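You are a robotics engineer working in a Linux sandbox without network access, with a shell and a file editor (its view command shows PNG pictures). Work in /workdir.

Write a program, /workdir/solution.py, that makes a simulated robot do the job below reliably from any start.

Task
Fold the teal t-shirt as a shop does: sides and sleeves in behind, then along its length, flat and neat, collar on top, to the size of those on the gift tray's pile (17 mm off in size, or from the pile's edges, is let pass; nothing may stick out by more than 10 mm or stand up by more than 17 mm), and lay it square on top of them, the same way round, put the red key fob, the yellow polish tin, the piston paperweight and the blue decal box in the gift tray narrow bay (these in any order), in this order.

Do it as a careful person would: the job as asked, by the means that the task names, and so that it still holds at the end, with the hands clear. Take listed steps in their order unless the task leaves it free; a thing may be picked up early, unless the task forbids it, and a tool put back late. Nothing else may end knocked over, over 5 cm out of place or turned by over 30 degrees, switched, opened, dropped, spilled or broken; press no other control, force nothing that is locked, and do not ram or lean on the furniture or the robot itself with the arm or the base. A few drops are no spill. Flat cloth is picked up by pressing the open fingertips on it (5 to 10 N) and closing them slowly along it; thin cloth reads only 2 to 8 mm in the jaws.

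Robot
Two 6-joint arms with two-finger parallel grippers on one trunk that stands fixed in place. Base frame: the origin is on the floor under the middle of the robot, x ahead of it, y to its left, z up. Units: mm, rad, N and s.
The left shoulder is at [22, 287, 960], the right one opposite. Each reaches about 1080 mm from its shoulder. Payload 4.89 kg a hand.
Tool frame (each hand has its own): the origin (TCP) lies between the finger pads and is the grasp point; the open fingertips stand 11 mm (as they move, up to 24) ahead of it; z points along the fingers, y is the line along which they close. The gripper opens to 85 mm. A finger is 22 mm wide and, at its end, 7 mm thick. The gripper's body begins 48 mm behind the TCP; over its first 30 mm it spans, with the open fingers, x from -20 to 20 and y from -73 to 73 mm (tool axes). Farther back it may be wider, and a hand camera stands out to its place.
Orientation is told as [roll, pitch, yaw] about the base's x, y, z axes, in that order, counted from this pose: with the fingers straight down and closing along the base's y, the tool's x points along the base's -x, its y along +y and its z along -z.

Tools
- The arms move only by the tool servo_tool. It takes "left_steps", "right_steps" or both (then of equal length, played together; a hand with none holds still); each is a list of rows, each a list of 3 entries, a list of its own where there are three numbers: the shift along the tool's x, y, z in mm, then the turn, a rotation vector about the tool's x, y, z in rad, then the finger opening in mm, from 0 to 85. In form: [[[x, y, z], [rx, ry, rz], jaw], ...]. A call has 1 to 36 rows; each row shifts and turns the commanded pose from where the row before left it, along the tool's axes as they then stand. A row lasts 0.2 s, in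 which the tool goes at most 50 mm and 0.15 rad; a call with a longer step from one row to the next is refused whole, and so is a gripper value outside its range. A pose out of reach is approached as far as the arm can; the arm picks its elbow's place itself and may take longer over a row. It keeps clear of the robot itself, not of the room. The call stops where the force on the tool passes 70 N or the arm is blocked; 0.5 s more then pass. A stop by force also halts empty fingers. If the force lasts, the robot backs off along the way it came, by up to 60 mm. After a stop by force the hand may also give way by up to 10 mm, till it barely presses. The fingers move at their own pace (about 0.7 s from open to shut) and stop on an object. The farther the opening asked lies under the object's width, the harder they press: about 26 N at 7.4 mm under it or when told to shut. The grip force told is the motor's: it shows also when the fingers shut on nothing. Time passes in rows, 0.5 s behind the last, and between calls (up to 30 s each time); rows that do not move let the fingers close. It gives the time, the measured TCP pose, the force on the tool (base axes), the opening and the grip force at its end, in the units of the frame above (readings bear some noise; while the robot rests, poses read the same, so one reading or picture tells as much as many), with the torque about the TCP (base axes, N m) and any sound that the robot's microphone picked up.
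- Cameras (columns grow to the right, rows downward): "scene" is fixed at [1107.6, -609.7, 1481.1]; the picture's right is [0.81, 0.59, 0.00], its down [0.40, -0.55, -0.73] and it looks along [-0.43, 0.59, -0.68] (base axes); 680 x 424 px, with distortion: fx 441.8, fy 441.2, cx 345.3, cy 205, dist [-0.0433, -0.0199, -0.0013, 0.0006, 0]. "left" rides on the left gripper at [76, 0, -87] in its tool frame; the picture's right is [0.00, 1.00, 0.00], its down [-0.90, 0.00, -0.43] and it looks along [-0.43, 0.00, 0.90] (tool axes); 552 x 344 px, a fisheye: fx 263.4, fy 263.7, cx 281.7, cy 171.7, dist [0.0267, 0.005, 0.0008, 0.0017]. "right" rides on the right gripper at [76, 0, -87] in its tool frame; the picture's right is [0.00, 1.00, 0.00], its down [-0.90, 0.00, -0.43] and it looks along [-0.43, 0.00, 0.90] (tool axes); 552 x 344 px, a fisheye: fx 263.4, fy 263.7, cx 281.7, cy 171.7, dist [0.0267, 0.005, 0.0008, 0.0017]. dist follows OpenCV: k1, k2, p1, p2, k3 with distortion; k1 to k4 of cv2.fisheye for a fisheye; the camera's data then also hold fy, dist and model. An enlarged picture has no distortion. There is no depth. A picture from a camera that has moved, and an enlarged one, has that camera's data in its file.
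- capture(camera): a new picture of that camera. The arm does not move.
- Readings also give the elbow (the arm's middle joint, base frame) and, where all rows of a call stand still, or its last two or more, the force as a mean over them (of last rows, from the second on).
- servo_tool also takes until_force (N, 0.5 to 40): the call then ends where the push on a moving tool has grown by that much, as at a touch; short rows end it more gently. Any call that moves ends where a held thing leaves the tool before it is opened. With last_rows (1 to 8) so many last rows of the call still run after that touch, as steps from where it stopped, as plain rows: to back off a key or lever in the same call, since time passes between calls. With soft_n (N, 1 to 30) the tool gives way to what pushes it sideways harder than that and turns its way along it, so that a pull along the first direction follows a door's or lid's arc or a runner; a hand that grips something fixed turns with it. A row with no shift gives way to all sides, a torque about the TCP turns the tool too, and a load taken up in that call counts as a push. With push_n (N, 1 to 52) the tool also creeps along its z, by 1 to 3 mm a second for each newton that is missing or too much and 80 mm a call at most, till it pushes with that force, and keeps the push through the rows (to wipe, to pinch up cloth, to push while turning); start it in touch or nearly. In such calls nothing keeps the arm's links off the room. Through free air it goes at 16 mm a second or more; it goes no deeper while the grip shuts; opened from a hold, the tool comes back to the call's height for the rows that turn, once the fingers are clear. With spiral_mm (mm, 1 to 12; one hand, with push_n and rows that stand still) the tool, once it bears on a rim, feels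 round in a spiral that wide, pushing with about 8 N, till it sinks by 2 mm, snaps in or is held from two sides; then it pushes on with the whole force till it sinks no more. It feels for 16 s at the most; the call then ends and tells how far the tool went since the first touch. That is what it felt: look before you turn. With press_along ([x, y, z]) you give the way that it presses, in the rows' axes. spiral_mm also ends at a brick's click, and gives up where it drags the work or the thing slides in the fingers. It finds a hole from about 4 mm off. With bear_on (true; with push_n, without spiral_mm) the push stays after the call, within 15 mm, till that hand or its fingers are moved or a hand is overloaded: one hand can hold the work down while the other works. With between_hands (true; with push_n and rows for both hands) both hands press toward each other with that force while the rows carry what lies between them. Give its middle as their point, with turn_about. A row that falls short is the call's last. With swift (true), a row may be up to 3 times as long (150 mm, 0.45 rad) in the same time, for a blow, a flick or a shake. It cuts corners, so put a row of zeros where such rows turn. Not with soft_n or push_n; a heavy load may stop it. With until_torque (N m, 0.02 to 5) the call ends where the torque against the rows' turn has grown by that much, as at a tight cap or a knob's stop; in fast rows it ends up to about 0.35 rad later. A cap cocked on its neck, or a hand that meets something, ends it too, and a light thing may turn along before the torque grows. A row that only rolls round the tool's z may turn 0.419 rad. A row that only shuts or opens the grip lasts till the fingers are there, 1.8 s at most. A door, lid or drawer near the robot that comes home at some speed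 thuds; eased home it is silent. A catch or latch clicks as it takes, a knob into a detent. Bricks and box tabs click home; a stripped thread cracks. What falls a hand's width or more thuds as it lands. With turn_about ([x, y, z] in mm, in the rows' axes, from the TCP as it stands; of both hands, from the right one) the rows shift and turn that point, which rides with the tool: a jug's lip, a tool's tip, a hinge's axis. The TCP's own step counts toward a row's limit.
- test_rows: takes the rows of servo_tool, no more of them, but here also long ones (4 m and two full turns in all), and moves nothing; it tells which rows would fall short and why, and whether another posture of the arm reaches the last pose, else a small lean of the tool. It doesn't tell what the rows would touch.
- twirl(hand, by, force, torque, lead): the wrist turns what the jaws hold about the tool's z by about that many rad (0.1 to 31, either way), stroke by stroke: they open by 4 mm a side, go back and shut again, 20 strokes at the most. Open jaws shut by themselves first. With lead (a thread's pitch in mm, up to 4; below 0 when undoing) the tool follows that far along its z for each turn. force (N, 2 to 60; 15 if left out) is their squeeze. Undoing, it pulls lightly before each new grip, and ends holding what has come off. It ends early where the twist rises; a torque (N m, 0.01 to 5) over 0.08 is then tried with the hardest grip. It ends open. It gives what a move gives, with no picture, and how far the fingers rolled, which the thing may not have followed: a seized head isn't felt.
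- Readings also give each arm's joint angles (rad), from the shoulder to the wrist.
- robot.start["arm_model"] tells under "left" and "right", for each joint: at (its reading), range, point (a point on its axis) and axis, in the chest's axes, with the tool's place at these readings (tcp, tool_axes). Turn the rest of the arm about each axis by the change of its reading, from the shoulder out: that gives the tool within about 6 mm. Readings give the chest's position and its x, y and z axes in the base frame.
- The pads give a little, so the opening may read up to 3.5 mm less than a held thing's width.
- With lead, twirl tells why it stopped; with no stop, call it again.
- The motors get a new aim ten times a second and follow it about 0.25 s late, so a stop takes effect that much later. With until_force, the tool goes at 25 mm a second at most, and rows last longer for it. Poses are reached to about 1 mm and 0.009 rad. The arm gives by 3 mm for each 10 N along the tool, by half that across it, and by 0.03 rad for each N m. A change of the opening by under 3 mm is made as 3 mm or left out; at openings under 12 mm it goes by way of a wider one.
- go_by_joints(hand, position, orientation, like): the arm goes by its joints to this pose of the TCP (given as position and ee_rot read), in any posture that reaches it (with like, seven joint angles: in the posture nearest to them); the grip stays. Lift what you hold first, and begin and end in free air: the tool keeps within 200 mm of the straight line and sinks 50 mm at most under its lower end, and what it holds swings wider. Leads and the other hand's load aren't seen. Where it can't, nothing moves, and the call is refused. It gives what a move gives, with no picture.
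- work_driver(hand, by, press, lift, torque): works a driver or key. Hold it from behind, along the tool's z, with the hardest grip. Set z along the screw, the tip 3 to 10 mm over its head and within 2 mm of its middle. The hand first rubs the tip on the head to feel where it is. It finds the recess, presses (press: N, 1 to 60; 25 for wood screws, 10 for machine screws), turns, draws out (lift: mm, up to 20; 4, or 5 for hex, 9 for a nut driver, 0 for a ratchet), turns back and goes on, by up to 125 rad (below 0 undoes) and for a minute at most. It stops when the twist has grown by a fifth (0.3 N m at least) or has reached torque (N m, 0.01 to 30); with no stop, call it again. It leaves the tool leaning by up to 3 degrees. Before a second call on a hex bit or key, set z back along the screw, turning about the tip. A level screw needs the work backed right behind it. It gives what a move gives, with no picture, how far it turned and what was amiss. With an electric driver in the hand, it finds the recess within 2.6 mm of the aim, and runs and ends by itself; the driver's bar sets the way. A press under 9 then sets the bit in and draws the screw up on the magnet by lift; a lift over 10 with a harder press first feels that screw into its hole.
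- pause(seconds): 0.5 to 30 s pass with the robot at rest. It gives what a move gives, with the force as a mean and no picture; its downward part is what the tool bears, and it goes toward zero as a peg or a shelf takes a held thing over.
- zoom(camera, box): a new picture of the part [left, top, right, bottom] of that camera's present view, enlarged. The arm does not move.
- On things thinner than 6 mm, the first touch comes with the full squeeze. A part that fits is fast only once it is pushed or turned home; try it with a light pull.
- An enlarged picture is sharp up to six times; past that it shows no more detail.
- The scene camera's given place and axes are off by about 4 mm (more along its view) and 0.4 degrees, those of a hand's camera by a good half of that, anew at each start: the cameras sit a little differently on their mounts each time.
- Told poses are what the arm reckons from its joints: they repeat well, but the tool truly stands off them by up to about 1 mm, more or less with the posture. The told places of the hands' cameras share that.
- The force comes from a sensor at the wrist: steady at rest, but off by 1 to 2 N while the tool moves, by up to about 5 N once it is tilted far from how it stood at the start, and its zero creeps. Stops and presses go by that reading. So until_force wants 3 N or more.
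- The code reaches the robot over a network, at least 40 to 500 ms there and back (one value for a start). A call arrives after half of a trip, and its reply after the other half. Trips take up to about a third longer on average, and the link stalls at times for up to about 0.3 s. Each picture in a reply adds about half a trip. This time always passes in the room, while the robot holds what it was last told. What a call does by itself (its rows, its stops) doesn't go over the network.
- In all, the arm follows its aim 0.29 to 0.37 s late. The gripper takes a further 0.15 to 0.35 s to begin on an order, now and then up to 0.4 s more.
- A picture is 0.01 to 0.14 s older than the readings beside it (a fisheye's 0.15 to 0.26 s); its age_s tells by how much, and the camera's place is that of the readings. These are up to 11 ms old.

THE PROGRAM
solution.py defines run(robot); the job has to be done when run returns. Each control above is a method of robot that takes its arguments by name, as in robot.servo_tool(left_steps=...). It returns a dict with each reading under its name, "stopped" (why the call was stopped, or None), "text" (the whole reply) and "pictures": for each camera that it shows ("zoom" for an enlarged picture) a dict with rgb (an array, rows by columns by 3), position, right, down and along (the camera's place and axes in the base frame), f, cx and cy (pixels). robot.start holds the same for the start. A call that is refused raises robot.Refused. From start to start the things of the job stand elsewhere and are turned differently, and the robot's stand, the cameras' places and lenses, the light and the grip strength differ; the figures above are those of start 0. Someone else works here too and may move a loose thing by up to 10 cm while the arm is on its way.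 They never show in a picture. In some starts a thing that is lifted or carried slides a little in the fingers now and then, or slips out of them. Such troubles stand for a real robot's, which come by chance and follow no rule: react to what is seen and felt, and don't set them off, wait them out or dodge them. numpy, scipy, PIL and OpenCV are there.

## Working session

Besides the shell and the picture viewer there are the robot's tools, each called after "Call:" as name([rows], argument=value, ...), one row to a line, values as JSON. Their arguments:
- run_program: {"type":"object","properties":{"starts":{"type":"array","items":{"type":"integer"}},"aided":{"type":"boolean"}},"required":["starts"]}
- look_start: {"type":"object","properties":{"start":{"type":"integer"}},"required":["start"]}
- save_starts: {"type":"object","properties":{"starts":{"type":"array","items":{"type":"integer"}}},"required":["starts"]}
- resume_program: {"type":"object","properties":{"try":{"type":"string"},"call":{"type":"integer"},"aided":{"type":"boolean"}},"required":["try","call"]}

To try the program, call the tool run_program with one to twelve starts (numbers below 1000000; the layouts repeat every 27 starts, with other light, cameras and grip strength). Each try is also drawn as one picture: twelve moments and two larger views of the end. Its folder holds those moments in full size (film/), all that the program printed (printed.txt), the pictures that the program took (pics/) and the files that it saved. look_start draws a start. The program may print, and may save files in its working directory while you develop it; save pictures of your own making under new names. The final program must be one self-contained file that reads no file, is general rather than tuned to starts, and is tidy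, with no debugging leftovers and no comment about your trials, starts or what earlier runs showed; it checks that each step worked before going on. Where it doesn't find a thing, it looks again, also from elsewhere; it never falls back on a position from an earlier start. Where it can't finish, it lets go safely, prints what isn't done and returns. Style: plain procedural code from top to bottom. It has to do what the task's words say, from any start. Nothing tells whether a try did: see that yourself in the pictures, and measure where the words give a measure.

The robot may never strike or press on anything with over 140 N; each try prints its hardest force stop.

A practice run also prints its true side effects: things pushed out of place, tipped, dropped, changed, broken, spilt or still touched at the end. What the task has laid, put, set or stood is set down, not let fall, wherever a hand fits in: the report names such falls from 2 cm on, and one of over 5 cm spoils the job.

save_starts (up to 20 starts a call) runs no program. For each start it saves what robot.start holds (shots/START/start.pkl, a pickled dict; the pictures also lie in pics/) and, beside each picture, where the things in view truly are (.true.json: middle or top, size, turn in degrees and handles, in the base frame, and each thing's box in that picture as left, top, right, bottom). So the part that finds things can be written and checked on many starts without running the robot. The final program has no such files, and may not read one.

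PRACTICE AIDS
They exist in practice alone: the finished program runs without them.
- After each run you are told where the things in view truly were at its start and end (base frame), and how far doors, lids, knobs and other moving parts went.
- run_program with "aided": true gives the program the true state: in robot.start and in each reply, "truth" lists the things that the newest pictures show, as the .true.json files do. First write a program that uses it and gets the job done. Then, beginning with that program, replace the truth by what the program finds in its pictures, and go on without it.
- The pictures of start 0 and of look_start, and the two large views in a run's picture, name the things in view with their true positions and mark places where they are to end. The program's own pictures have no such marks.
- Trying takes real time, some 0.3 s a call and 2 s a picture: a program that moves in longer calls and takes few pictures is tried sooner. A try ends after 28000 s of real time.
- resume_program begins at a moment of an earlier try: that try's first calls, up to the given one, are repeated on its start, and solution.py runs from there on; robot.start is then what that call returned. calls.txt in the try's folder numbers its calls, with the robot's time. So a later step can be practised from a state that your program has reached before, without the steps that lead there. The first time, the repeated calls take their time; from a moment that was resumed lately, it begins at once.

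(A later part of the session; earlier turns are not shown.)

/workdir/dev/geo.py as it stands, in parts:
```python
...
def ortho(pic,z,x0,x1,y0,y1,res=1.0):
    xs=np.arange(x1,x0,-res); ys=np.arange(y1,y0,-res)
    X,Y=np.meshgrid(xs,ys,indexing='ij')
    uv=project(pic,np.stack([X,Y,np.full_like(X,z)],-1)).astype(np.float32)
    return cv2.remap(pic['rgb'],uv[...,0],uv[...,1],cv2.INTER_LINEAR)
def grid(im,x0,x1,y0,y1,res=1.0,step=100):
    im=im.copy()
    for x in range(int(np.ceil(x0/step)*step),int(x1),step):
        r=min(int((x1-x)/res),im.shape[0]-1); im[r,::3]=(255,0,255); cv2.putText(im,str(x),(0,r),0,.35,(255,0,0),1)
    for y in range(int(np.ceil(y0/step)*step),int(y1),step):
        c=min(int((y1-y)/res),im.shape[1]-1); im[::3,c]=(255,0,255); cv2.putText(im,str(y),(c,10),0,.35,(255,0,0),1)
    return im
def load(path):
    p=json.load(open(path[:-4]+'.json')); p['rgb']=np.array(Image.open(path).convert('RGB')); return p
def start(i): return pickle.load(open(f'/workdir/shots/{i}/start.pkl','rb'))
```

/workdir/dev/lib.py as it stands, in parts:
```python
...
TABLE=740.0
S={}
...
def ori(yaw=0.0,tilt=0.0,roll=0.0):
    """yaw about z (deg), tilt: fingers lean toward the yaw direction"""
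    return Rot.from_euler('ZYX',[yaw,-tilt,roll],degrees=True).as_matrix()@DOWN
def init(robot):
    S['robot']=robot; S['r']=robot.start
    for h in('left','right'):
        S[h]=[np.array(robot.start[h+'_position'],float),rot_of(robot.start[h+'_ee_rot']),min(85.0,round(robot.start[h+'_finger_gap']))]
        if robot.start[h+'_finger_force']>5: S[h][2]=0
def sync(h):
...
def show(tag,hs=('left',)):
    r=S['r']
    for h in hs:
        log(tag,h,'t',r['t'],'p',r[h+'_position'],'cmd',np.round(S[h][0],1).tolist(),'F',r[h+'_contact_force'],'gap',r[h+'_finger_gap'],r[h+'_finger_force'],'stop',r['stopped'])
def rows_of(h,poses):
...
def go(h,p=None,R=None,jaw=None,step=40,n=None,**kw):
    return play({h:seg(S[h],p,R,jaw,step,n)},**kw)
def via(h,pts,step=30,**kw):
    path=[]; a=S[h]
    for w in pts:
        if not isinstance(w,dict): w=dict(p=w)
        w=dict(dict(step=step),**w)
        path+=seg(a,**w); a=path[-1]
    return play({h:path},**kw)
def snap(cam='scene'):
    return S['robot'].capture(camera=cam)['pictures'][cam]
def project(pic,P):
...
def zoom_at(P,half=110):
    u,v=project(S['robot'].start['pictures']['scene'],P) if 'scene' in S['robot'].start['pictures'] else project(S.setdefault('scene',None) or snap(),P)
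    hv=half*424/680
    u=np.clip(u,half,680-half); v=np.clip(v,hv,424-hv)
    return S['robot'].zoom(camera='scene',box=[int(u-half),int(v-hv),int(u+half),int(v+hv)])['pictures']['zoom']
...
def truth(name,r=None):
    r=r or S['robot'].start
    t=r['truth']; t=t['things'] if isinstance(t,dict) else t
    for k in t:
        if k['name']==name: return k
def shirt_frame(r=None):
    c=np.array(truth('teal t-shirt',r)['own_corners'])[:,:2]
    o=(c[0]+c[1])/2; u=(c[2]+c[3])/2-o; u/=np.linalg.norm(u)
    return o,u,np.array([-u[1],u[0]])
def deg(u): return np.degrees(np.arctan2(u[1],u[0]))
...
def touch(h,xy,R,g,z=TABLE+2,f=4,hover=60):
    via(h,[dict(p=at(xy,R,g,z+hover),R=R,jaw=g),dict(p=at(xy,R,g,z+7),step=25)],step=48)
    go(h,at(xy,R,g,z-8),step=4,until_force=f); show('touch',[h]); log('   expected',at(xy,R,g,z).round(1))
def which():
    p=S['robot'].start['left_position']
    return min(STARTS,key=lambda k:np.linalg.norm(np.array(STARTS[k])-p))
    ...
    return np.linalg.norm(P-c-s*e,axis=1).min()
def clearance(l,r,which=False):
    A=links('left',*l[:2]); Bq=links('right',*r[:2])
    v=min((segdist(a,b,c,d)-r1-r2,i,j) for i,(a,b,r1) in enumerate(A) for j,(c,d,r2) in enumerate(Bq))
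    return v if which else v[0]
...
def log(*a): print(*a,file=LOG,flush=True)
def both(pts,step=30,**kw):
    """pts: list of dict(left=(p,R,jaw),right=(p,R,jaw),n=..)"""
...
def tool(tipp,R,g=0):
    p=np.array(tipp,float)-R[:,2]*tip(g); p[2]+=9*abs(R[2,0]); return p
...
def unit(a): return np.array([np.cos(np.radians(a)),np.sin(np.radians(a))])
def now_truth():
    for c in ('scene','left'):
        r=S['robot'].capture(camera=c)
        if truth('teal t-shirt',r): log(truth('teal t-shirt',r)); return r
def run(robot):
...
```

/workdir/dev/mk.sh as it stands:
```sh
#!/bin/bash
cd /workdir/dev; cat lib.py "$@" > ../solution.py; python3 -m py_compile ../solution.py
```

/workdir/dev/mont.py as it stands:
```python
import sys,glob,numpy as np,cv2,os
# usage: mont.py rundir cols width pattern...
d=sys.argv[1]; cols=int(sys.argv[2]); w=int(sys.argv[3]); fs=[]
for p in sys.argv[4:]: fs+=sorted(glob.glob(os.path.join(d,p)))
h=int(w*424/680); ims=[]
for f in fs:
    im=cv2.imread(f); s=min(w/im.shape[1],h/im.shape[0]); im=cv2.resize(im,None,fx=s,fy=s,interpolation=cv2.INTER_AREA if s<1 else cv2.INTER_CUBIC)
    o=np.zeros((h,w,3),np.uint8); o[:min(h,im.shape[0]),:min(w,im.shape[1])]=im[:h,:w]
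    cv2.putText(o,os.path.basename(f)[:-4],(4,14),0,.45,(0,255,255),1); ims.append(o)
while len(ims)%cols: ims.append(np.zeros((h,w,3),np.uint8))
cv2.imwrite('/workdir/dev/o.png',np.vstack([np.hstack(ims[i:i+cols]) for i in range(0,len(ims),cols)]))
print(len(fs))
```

View /workdir/dev/o.png

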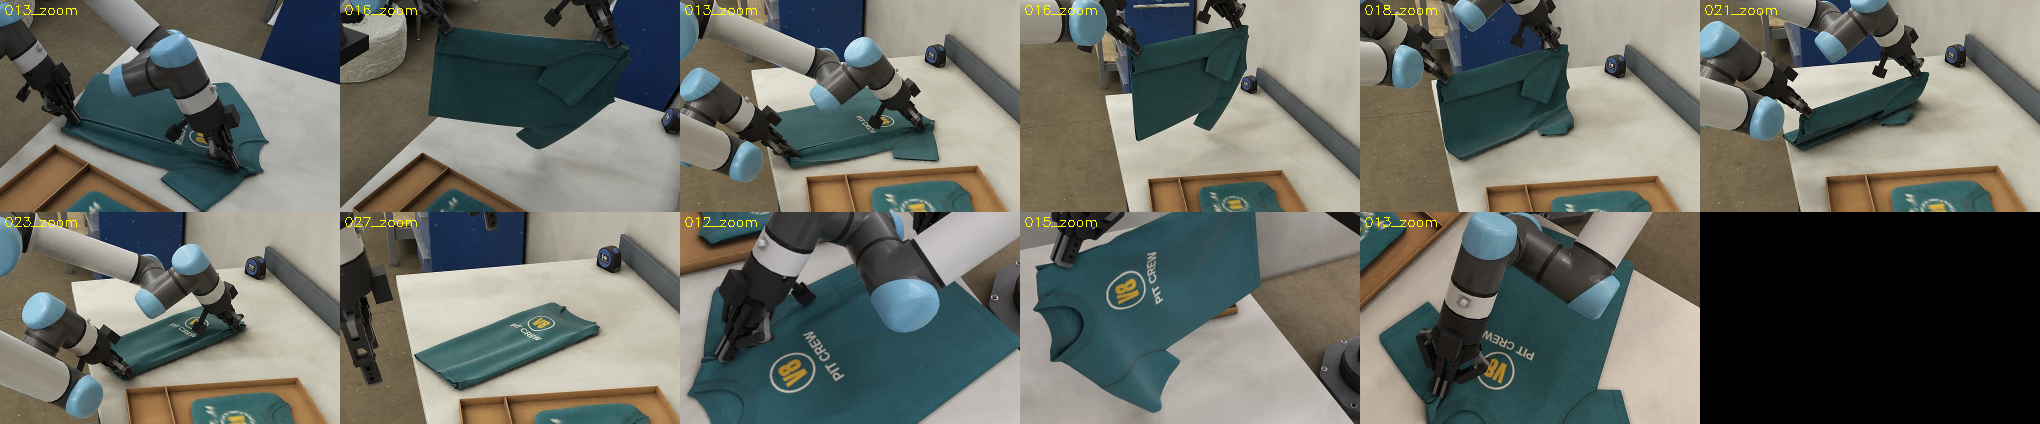

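```bash
cd /workdir; tail -12 runs/009_start27/log.txt | cut -c1-170; cat runs/009_start27/calls.txt | tr '\n' ';'; cat > dev/ov.py <<'E'
import sys; from geo import *
import glob
# ov.py x0 x1 y0 y1 z res files...
b=[float(a) for a in sys.argv[1:5]]; z=float(sys.argv[5]); res=float(sys.argv[6]); fs=[f for p in sys.argv[8:] for f in sorted(glob.glob(p))]; cols=int(sys.argv[7])
ims=[]
for f in fs:
    im=grid(ortho(load(f),z,*b,res),*b,res); cv2.putText(im,f.split('/')[-3][4:]+' '+f.split('/')[-1][:-4],(30,im.shape[0]-6),0,.45,(255,255,0),1); ims.append(im)
while len(ims)%cols: ims.append(0*ims[0])
Image.fromarray(np.vstack([np.hstack(ims[i:i+cols]) for i in range(0,len(ims),cols)])).save('/workdir/dev/o2.png')
E
python3 dev/mont.py runs/009_start27/pics 3 660 '018_zoom.png' '021_zoom.png' '027_zoom.png'; ls runs/009_start27/pics | tail -5; python3 dev/ov.py 600 1200 50 600 746 1 2 runs/009_start27/pics/027_zoom.png runs/009_start27/pics/028_left.png
```

```text
hang right t 29.4 p [695.2, 181.1, 1122.9] cmd [696.1, 181.0, 1123.8] F [-0.5, 0.9, 0.2] gap 4.1 9.2 stop None
slack {'left': 6, 'right': 83} clear 46
apex left t 33.9 p [971.7, 486.2, 945.0] cmd [971.3, 485.9, 944.4] F [-2.1, -2.7, -0.8] gap 4.3 26.9 stop None
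apex right t 33.9 p [646.5, 334.8, 942.8] cmd [646.6, 334.5, 943.8] F [-0.9, 0.7, 0.0] gap 4.1 9.5 stop None
slack {'left': 88, 'right': 89} clear 50
half left t 37.0 p [1011.4, 400.5, 864.3] cmd [1011.0, 400.7, 864.4] F [-1.9, -1.4, 0.0] gap 4.3 26.8 stop None
half right t 37.0 p [686.2, 249.8, 863.0] cmd [686.3, 249.3, 863.8] F [-1.3, 1.5, 0.1] gap 4.1 8.9 stop None
slack {'left': 42, 'right': 140} clear 88
down left t 40.0 p [1046.7, 325.7, 772.7] cmd [1046.1, 325.5, 772.4] F [-2.4, -1.4, 0.8] gap 4.3 26.7 stop None
down right t 40.0 p [721.1, 174.9, 771.3] cmd [721.4, 174.1, 771.8] F [0.3, 1.3, 0.7] gap 4.1 8.6 stop None
slack {'left': 29, 'right': 167} clear 100
slack {'left': 55, 'right': 205} clear 120
1 2.7 s servo_tool;2 4.3 s servo_tool;3 6.7 s servo_tool;4 8.9 s servo_tool;5 9.1 s capture;6 14.1 s servo_tool;7 15.7 s servo_tool;8 17.3 s servo_tool;9 23.3 s servo_tool;10 23.6 s zoom;11 29.4 s servo_tool;12 29.6 s zoom;13 33.9 s servo_tool;14 34.2 s zoom;15 37.0 s servo_tool;16 37.2 s zoom;17 40.0 s servo_tool;18 40.2 s zoom;19 42.1 s servo_tool;20 44.6 s servo_tool;21 44.8 s zoom;22 45.1 s capture;3
023_zoom.png
027_zoom.json
027_zoom.png
028_left.json
028_left.png
```

View /workdir/dev/o.png

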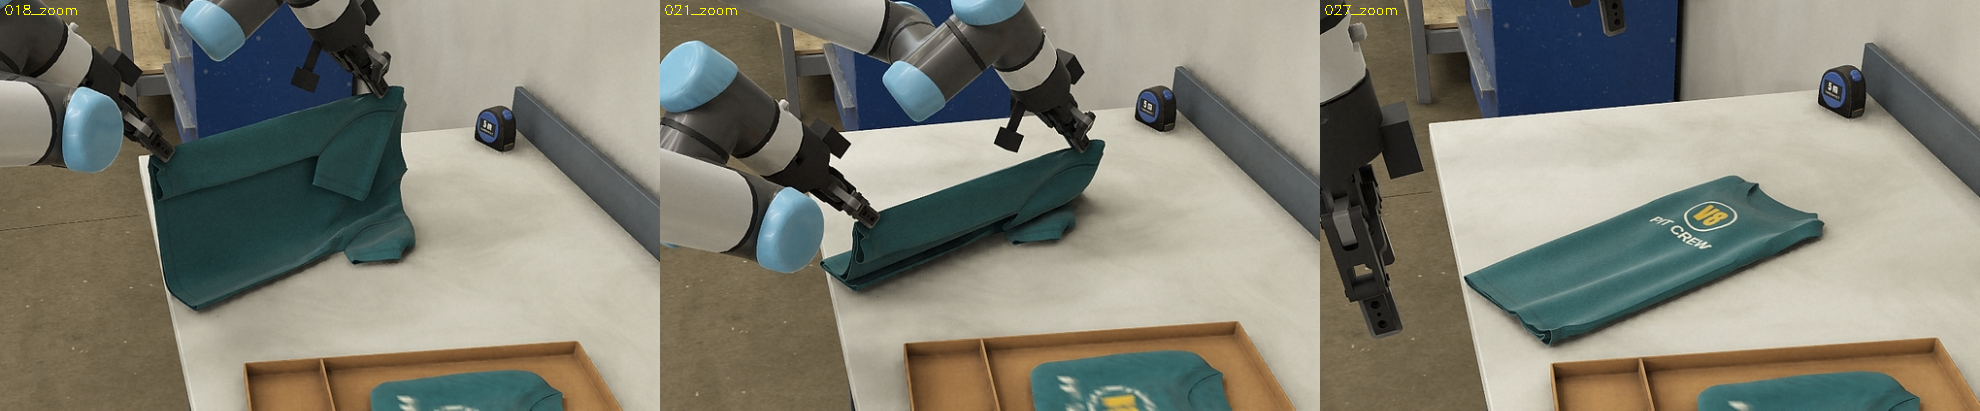

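View /workdir/dev/o2.png

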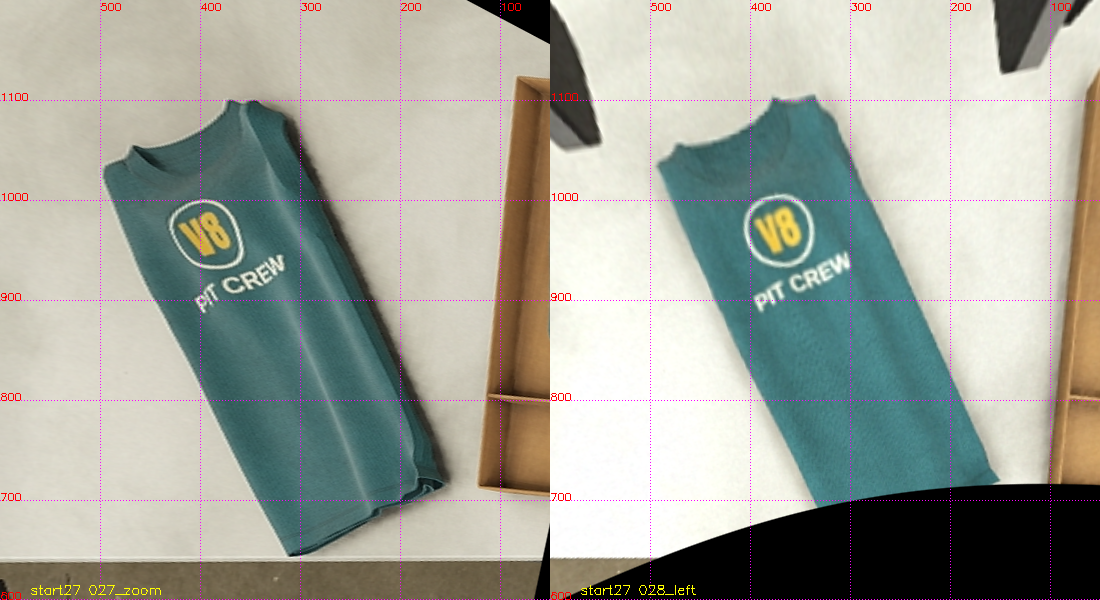

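```bash
cd /workdir/dev; python3 - <<'E'
s=open('lib.py').read()
a=s.index("    u,v=project(S['robot'].start"); b=s.index("    hv=half")
s=s[:a]+"""    if 'scene' not in S: S['scene']=S['robot'].start.get('pictures',{}).get('scene') or snap()
    u,v=project(S['scene'],P)
"""+s[b:]
s=s.replace("log(truth('teal t-shirt',r))","log({k:v for k,v in truth('teal t-shirt',r).items() if k in('centre','top_z','own_corners','neck')})")
open('lib.py','w').write(s)
E
cat > e5.py <<'E'
def main(robot):
    HS=('left','right'); now_truth()
    o=np.array([683,234.]); b=25; u=unit(b); v=unit(b+90); h='left'
    touch(h,o+u*160,ori(b,0),85,z=748)
    go(h,S[h][0]-np.array([*u,0])*160,step=16); go(h,S[h][0]+[0,0,70])
    o=o-u*160; C=[760,270,760]
    now_truth(); zoom_at(C,130)
    g=50; UM=222; VG=55; SG={'left':1,'right':-1}; V=25
    def RR(h,b,pitch): return Rot.from_euler('ZY',[b,-pitch],degrees=True).as_matrix()@ori(-90*SG[h],V)
    P={h:o+u*UM+v*VG*SG[h] for h in HS}; R={h:RR(h,b,0) for h in HS}
    both([{h:(tool([*(P[h]+v*SG[h]*20),TABLE+90],R[h],g),R[h],g) for h in HS},dict({h:(tool([*P[h],TABLE+14],R[h],g),) for h in HS},step=25)],step=48)
    for h in HS:
        go(h,tool([*P[h],TABLE-6],R[h],g),step=4,until_force=4); show('touch',[h])
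    both([dict({h:(S[h][0]-[0,0,0.7],) for h in HS},n=1),dict({h:(None,None,0) for h in HS},n=1)]); show('shut',HS)
    zoom_at(C,110)
    def pose(c,z,b,pitch,**kw):
        return dict({h:(np.array([*(np.array(c)+unit(b+90)*VG*SG[h]),TABLE+z])-RR(h,b,pitch)[:,2]*24,RR(h,b,pitch)) for h in HS},**kw)
    M=o+u*UM
    both([pose(M,100,b,0,step=20),pose(M,270,b,0,step=25)]); show('up',HS)
    zoom_at([*M,880],150)
    pc=np.array([940,-56.]); pb=-6; pu=unit(pb)
    both([pose([780,100],280,10,25),pose(pc+pu*40,270,pb,55)],step=35)
    zoom_at([*pc,880],150)
    both([pose(pc+pu*55,250,pb,55,n=3),pose(pc-pu*50,130,pb,55,step=15)])
    zoom_at([*pc,820],130)
    both([pose(pc-pu*165,45,pb,55,step=15)])
    zoom_at([*pc,780],130)
    both([pose(pc-pu*100,38,pb,55,step=10)]); show('push',HS)
    zoom_at([*pc,780],130)
    U=np.array([*pu,0]); top=np.array([*(-pu*np.cos(np.radians(55))*-1),np.sin(np.radians(55))])
    both([dict({h:(S[h][0]+top*10,None,24) for h in HS},n=1),dict({h:(S[h][0]+top*10-U*40+[0,0,25],) for h in HS},n=4),dict({h:(S[h][0]-U*80+[0,SG[h]*80,150],) for h in HS},step=48)])
    zoom_at([*pc,780],90); now_truth()
E
./mk.sh e5.py
```

```text
(no output)
```

Call:
resume_program(try="009_start27", call=20, aided=true)

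```text
start 27: the program ran to its end; ended at 71 s after 15 calls; force stops 0; side effects: gt tee is still touched; picture: runs/010_start27/film.png
truly, at the start (base frame, mm): teal t-shirt middle [913.0, 400.0, 742.0], its own corners (two of the hem, then the upper outer ends) [[700.0, 589.0, 742.0], [666.0, 258.0, 742.0], [1002.0, 137.0, 743.0], [1053.0, 639.0, 743.0]], the middle of its top edge [1115.0, 379.0, 742.0], 100% lying open; red key fob middle [891.0, -275.0, 748.0], turned -64.0 degrees; gift tray narrow bay top [743.0, -38.0, 744.0], turned -96.0 degrees; yellow polish tin middle [774.0, -271.0, 751.0], turned 122.0 degrees; piston paperweight middle [677.0, -259.0, 759.0], turned 171.0 degrees; blue decal box middle [814.0, -374.0, 750.0], turned -17.0 degrees; gift tray middle [897.0, -53.0, 751.0], turned -96.0 degrees
truly, at the end (base frame, mm): teal t-shirt middle [727.0, 267.0, 799.0], its own corners (two of the hem, then the upper outer ends) [[640.0, 297.0, 695.0], [637.0, 211.0, 712.0], [742.0, 305.0, 762.0], [717.0, 241.0, 756.0]], the middle of its top edge [829.0, 325.0, 742.0], 29% lying open; red key fob middle [891.0, -275.0, 748.0], turned -64.0 degrees; gift tray narrow bay top [743.0, -38.0, 744.0], turned -96.0 degrees; yellow polish tin middle [774.0, -271.0, 751.0], turned 122.0 degrees; piston paperweight middle [677.0, -259.0, 759.0], turned 171.0 degrees; blue decal box middle [814.0, -374.0, 750.0], turned -17.0 degrees; gift tray middle [897.0, -53.0, 751.0], turned -96.0 degrees; folded teal t-shirt middle [940.0, -56.0, 754.0], turned -96.0 degrees
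```

```bash
cd /workdir; L=$(ls runs | tail -1); echo $L; cat runs/${L}/log.txt | cut -c1-250; python3 dev/mont.py runs/$L 4 500 "pics/*zoom.png"
```

```text
010_start27
{'centre': [891.0, 329.0, 748.0], 'top_z': 764.0, 'own_corners': [[682.0, 241.0, 742.0], [698.0, 205.0, 742.0], [981.0, 403.0, 745.0], [976.0, 346.0, 741.0]], 'neck': [1068.0, 419.0, 742.0]}
STOP stopped in row 4 (left hand): the force on the tool changed by as much as was asked; the c
touch left t 49.2 p [826.1, 300.6, 755.8] cmd [826.1, 300.6, 755.8] F [-0.1, -0.4, 2.4] gap 85.2 1.0 stop stopped in row 4 (left hand): the force on the tool changed by as much as was asked; the commanded pose now lies on the row's line, as far along
   expected [828.  301.6 759. ]
{'centre': [756.0, 263.0, 735.0], 'top_z': 764.0, 'own_corners': [[643.0, 192.0, 630.0], [651.0, 146.0, 659.0], [836.0, 335.0, 744.0], [832.0, 278.0, 741.0]], 'neck': [924.0, 352.0, 742.0]}
slack {'left': 279, 'right': 5} clear 70
STOP stopped in row 5 (left hand): the force on the tool changed by as much as was asked; the c
touch left t 60.5 p [712.0, 317.8, 767.7] cmd [712.0, 317.8, 767.7] F [-0.2, 1.3, 1.6] gap 49.9 0.1 stop stopped in row 5 (left hand): the force on the tool changed by as much as was asked; the commanded pose now lies on the row's line, as far along 
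STOP stopped in row 5 (right hand): the force on the tool changed by as much as was asked; the 
touch right t 62.2 p [766.0, 201.9, 767.8] cmd [766.0, 201.9, 767.8] F [-0.5, -1.1, 2.8] gap 49.2 0.3 stop stopped in row 5 (right hand): the force on the tool changed by as much as was asked; the commanded pose now lies on the row's line, as far alo
slack {'left': 323, 'right': 8} clear 70
shut left t 68.2 p [712.5, 318.0, 770.3] cmd [712.0, 317.8, 767.0] F [-0.3, 1.8, 6.0] gap 7.2 11.5 stop None
shut right t 68.2 p [766.1, 202.5, 770.5] cmd [766.0, 201.9, 767.1] F [-0.5, -1.2, 6.9] gap 6.5 21.4 stop None
slack {'left': 249, 'right': -41} clear 70
SHORT {'left': 122.1, 'right': 146.7} 
aborted
2
```

View /workdir/dev/o.png

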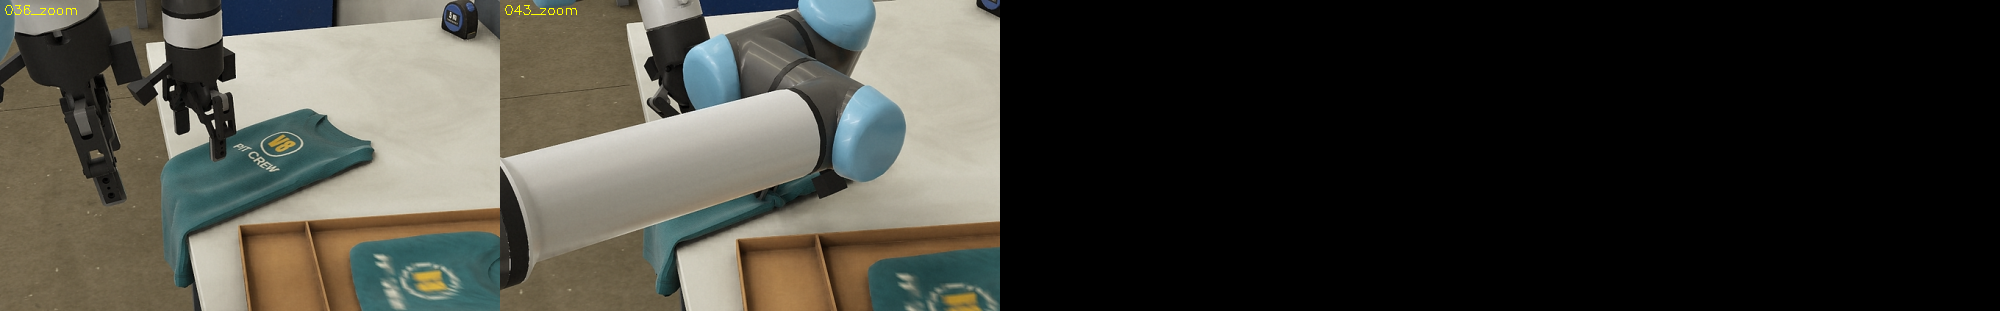

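Call:
save_starts(starts=[216,243,270,297])

```text
shots/216: start.pkl, pics/000_scene.true.json, pics/000_right.true.json, pics/000_left.true.json
shots/243: start.pkl, pics/000_scene.true.json, pics/000_right.true.json, pics/000_left.true.json
shots/270: start.pkl, pics/000_scene.true.json, pics/000_right.true.json, pics/000_left.true.json
shots/297: start.pkl, pics/000_scene.true.json, pics/000_right.true.json, pics/000_left.true.json
```

```bash
cd /workdir/dev; cat > t4.py <<'E'
from geo import *
def local(pic,o,a,z,u0,u1,v0,v1,res):
    u=np.array([np.cos(a),np.sin(a)]); v=np.array([-u[1],u[0]])
    U,V=np.meshgrid(np.arange(u1,u0,-res),np.arange(v1,v0,-res),indexing='ij')
    P=o+U[...,None]*u+V[...,None]*v
    uv=project(pic,np.concatenate([P,np.full_like(U,z)[...,None]],-1)).astype(np.float32)
    return grid(cv2.remap(pic['rgb'],uv[...,0],uv[...,1],cv2.INTER_CUBIC),u0,u1,v0,v1,res,50)
c=np.array([[700.0,589.0],[666.0,258.0],[1002.0,138.0],[1052.0,640.0]]); o=(c[0]+c[1])/2; d=(c[2]+c[3])/2-o
a=local(load('../runs/004_start0/pics/001_zoom.png'),o,np.arctan2(d[1],d[0]),742,-20,470,-280,280,0.6)
b=local(load('../runs/004_start0/pics/002_zoom.png'),np.array([940,-56.]),np.radians(-6),762,-245,245,-170,170,0.6)
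Image.fromarray(np.hstack([a,b])).save('o.png')
E
python3 t4.py
```

```text
(no output)
```

View /workdir/dev/o.png

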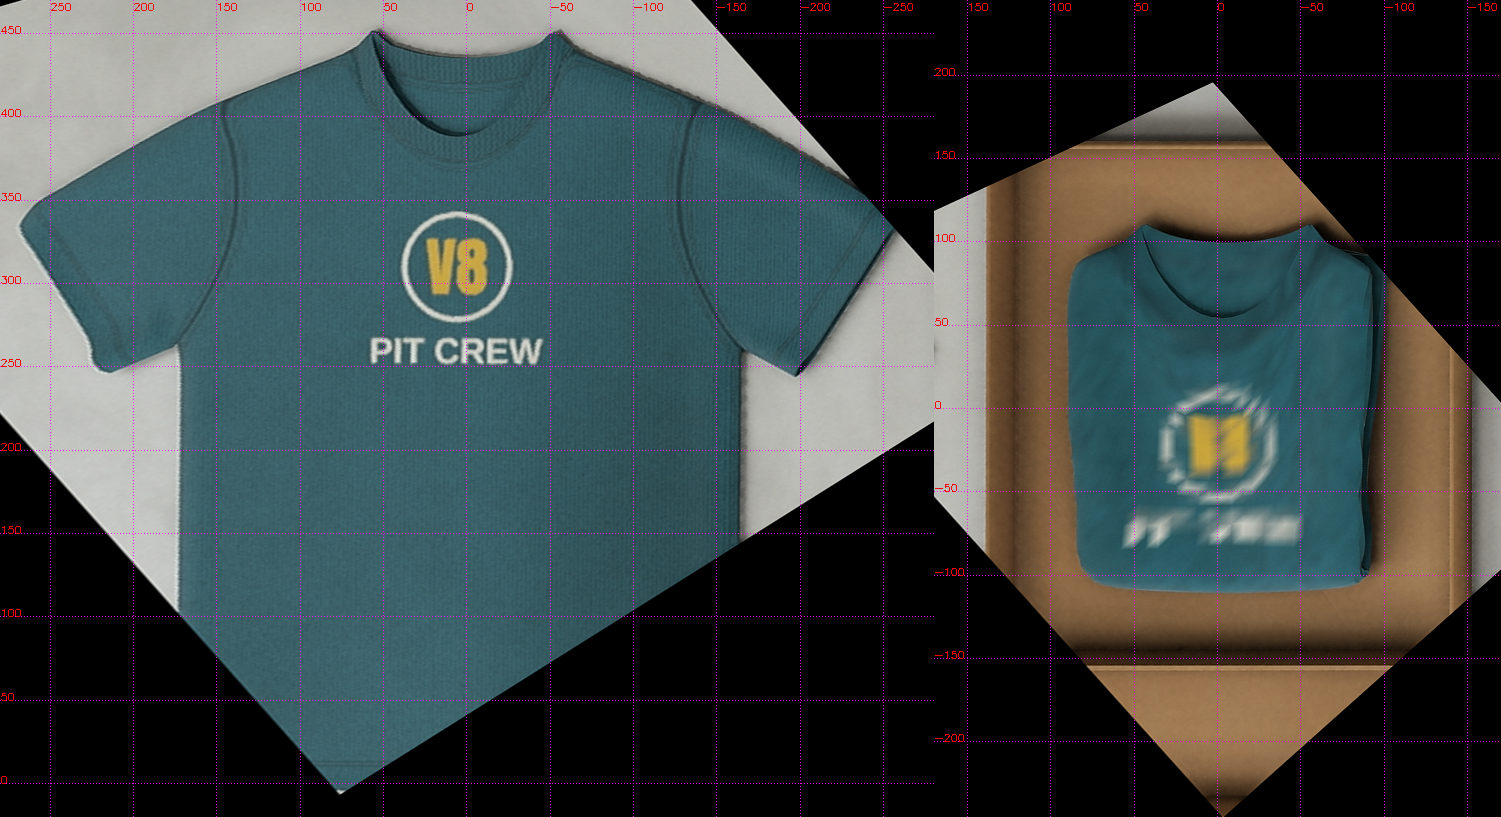

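```bash
cd /workdir/dev; sed -i '/^STARTS=/d' lib.py; python3 - <<'E' >> lib.py
import pickle,os
print('STARTS=',{int(i):pickle.load(open(f'/workdir/shots/{i}/start.pkl','rb'))['left_position'] for i in os.listdir('/workdir/shots')})
E
cat > mock.py <<'E'
import sys,pickle,json,numpy as np,os
from scipy.spatial.transform import Rotation as Rot
os.chdir('/tmp')
G={}; exec(open('/workdir/solution.py').read(),G)
D=G['DOWN']
class Mock:
    def __init__(s,i):
        s.start=pickle.load(open(f'/workdir/shots/{i}/start.pkl','rb'))
        s.things=list({k['name']:k for c in('scene','left','right') for k in json.load(open(f'/workdir/shots/{i}/pics/000_{c}.true.json'))['things']}.values())
        s.start['truth']=s.things; s.t=0; s.n=0; s.worst=[]
        s.st={h:[np.array(s.start[h+'_position']),G['rot_of'](s.start[h+'_ee_rot']),85] for h in('left','right')}
    def rep(s,stop=None):
        r=dict(t=s.t,stopped=stop,text='',truth=s.things,pictures=dict(s.start['pictures'],zoom=s.start['pictures']['scene']))
        for h,(p,R,j) in s.st.items():
            r[h+'_position']=p.round(1).tolist(); r[h+'_ee_rot']=Rot.from_matrix(R@D.T).as_euler('xyz').tolist()
            r[h+'_contact_force']=[0,0,0]; r[h+'_finger_gap']=max(j,4); r[h+'_finger_force']=0
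        return r
    def capture(s,**k): return s.rep()
    zoom=pause=capture
    def servo_tool(s,left_steps=None,right_steps=None,until_force=None,**k):
        st={'left':left_steps,'right':right_steps}; s.n+=1; m=[999,999,999]; stop=None
        for i in range(len(left_steps or right_steps)):
            for h in st:
                if st[h]:
                    d,w,j=st[h][i]; assert np.linalg.norm(d)<=50.01 and np.linalg.norm(w)<=.1501 and 0<=j<=85,(d,w,j)
                    p,R,_=s.st[h]; s.st[h]=[p+R@d,R@Rot.from_rotvec(w).as_matrix(),j]
                    if until_force and (p+R@d+R[:,2]*G['tip'](j))[2]<747: stop='touch'
            s.t+=.2
            m=np.minimum(m,[G['slack'](h,*s.st[h][:2]) for h in st]+[G['clearance'](s.st['left'],s.st['right'])])
            if stop: break
        s.t+=.7; s.worst.append((s.n,*np.round(m).astype(int).tolist()))
        return s.rep(stop)
for i in sys.argv[1:]:
    G['S'].clear(); G['S']['mock']=True; m=Mock(int(i)); G['run'](m)
    print(i,'t',round(m.t),[w for w in m.worst if min(w[1:3])<18 or w[3]<32])
E
cat > e3.py <<'E'
HS=('left','right'); SG={'left':1,'right':-1}
VAR=[0,27,54,81,108,135,162,189,216,243,270,297]
def pinch(P,R,g,z0=2,hover=70):
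    both([{h:(tool([*P[h],TABLE+hover],R[h],g),R[h],g) for h in HS},dict({h:(tool([*P[h],TABLE+z0+6],R[h],g),) for h in HS},step=25)],step=48)
    for h in HS:
        go(h,tool([*P[h],TABLE-6],R[h],g),step=4,until_force=4); show('touch',[h])
    both([dict({h:(S[h][0]-[0,0,0.7],) for h in HS},n=1),dict({h:(None,None,0) for h in HS},n=1)]); show('shut',HS)
def main(robot):
    k=VAR.index(which()); o,u,v=shirt_frame(); a=deg(u)
    #        g   H  lead  c  end roll iron US
    g,H,lead,c,end,roll,iron,US=[
        (40,190,20,0,205,0,0,405),
        (40,190,20,0,220,0,0,405),
        (40,190,20,0,205,25,0,405),
        (40,190,20,0,205,0,1,405),
        (34,195,20,0,210,25,1,405),
        (48,188,20,0,205,25,0,405),
        (40,190,50,0,205,25,1,412),
        (40,190,20,-15,205,25,1,398),
        ][k]
    h='left'
    touch(h,o+u*70-v*70,ori(a,0),85)
    go(h,S[h][0]+[-5,-100,0],ori(a+17),step=14)
    via(h,[S[h][0]+[0,0,40],dict(p=[800,350,1000],R=ori(15,20),step=48)])
    o,u,v=shirt_frame(now_truth())
    if S.get('mock'): o=np.array([659,302.]);u=unit(11);v=unit(101)
    a=deg(u); log('a',a)
    EDGE=641; V1=-95; UH=22
    T={'left':40,'right':42}; U={'left':US,'right':UH}
    pinch({h:o+u*U[h]+v*V1 for h in HS},{h:ori(a,T[h]) for h in HS},g)
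    C=[870,330,800]
    D=US-UH+2; b=25.0; e=unit(b); n=unit(b+90); A=np.array([EDGE+8,355])
    def pose(s,z,dx=0,r=0,**kw):
        q=A+n*s+e*dx; R={h:Rot.from_rotvec(np.array([*e,0])*np.radians(r)).as_matrix()@ori(b,T[h]) for h in HS}
        return dict({h:(tool([*(q+e*(D if h=='left' else 0)),TABLE+z],R[h]),R[h]) for h in HS},**kw)
    s0=-160-lead
    both([dict({h:(S[h][0]+[-5,10,50],) for h in HS},step=17),pose(-110,220,dx=-60),pose(-140,360,dx=-70),pose(s0,360,dx=-70,n=4),pose(s0,360,dx=-70,n=2)]); show('hang',HS)
    zoom_at([870,250,900],190)
    both([pose(s0+5,340,dx=-50,n=2),pose(-80,H+80-lead*.4,dx=-10,step=18),pose(0,H,step=18)]); show('apex',HS)
    zoom_at([870,330,830],150)
    both([pose(-20,H-18,n=2),pose(-(H+c-54),54,r=roll*.7,step=15),pose(-(H+c-15),15,r=roll,step=15),pose(-end,10,r=roll,step=10)]); show('down',HS)
    zoom_at(C,150)
    N=np.array([*n,0])
    w=[dict({h:(S[h][0]-N*13+[0,0,13*np.sin(np.radians(roll))],None,30) for h in HS},n=1)]
    if iron: w+=[dict({h:(S[h][0]-N*45+[0,0,8*np.sin(np.radians(roll))+2],) for h in HS},n=4),dict({h:(S[h][0]-N*50+[0,0,60],) for h in HS},n=2)]
    else: w+=[dict({h:(S[h][0]-N*20+[0,0,60],) for h in HS},n=3)]
    both(w+[dict(left=([760,300,1050],ori(10,10),85),right=([560,-100,1000],ori(0,10),85),step=48)])
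    zoom_at(C,130); snap('left'); now_truth()
E
./mk.sh e3.py; python3 mock.py 0 27 54 81 108 135 162 189
```

```text
0 t 33 [(5, 38, 146, 15), (6, 38, 146, 22), (7, 38, 145, 24), (8, 37, 145, 29), (9, 39, 144, 22), (10, 34, 77, 23), (11, 21, 84, 28), (12, 11, 177, 106)]
27 t 33 [(5, 38, 146, 15), (6, 38, 146, 22), (7, 38, 145, 24), (8, 37, 145, 29), (9, 39, 144, 22), (10, 34, 77, 23), (11, 12, 84, 28), (12, 3, 182, 113)]
54 t 33 [(5, 38, 146, 15), (6, 38, 146, 22), (7, 38, 145, 24), (8, 37, 145, 29), (9, 39, 144, 22), (10, 34, 77, 23), (11, -25, 84, 28), (12, -35, 194, 115)]
81 t 33 [(5, 38, 146, 15), (6, 38, 146, 22), (7, 38, 145, 24), (8, 37, 145, 29), (9, 39, 144, 22), (10, 34, 77, 23), (11, 21, 84, 28), (12, -6, 177, 106)]
108 t 34 [(5, 39, 146, 15), (6, 38, 146, 22), (7, 38, 145, 25), (8, 38, 145, 30), (9, 39, 145, 22), (10, 34, 76, 22), (11, -28, 83, 27), (12, -57, 195, 115)]
135 t 33 [(5, 37, 145, 15), (6, 37, 145, 22), (7, 37, 144, 24), (8, 37, 144, 29), (9, 39, 144, 21), (10, 34, 77, 24), (11, -25, 84, 29), (12, -35, 194, 115)]
162 t 33 [(5, 32, 146, 9), (6, 31, 146, 15), (7, 31, 145, 17), (8, 31, 145, 22), (9, 17, 144, 15), (10, 12, 77, 18), (11, -31, 84, 24), (12, -59, 194, 122)]
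189 t 34 [(5, 45, 146, 21), (6, 44, 146, 29), (9, 45, 144, 28), (10, 39, 77, 28), (11, -20, 84, 33), (12, -49, 194, 108)]
```

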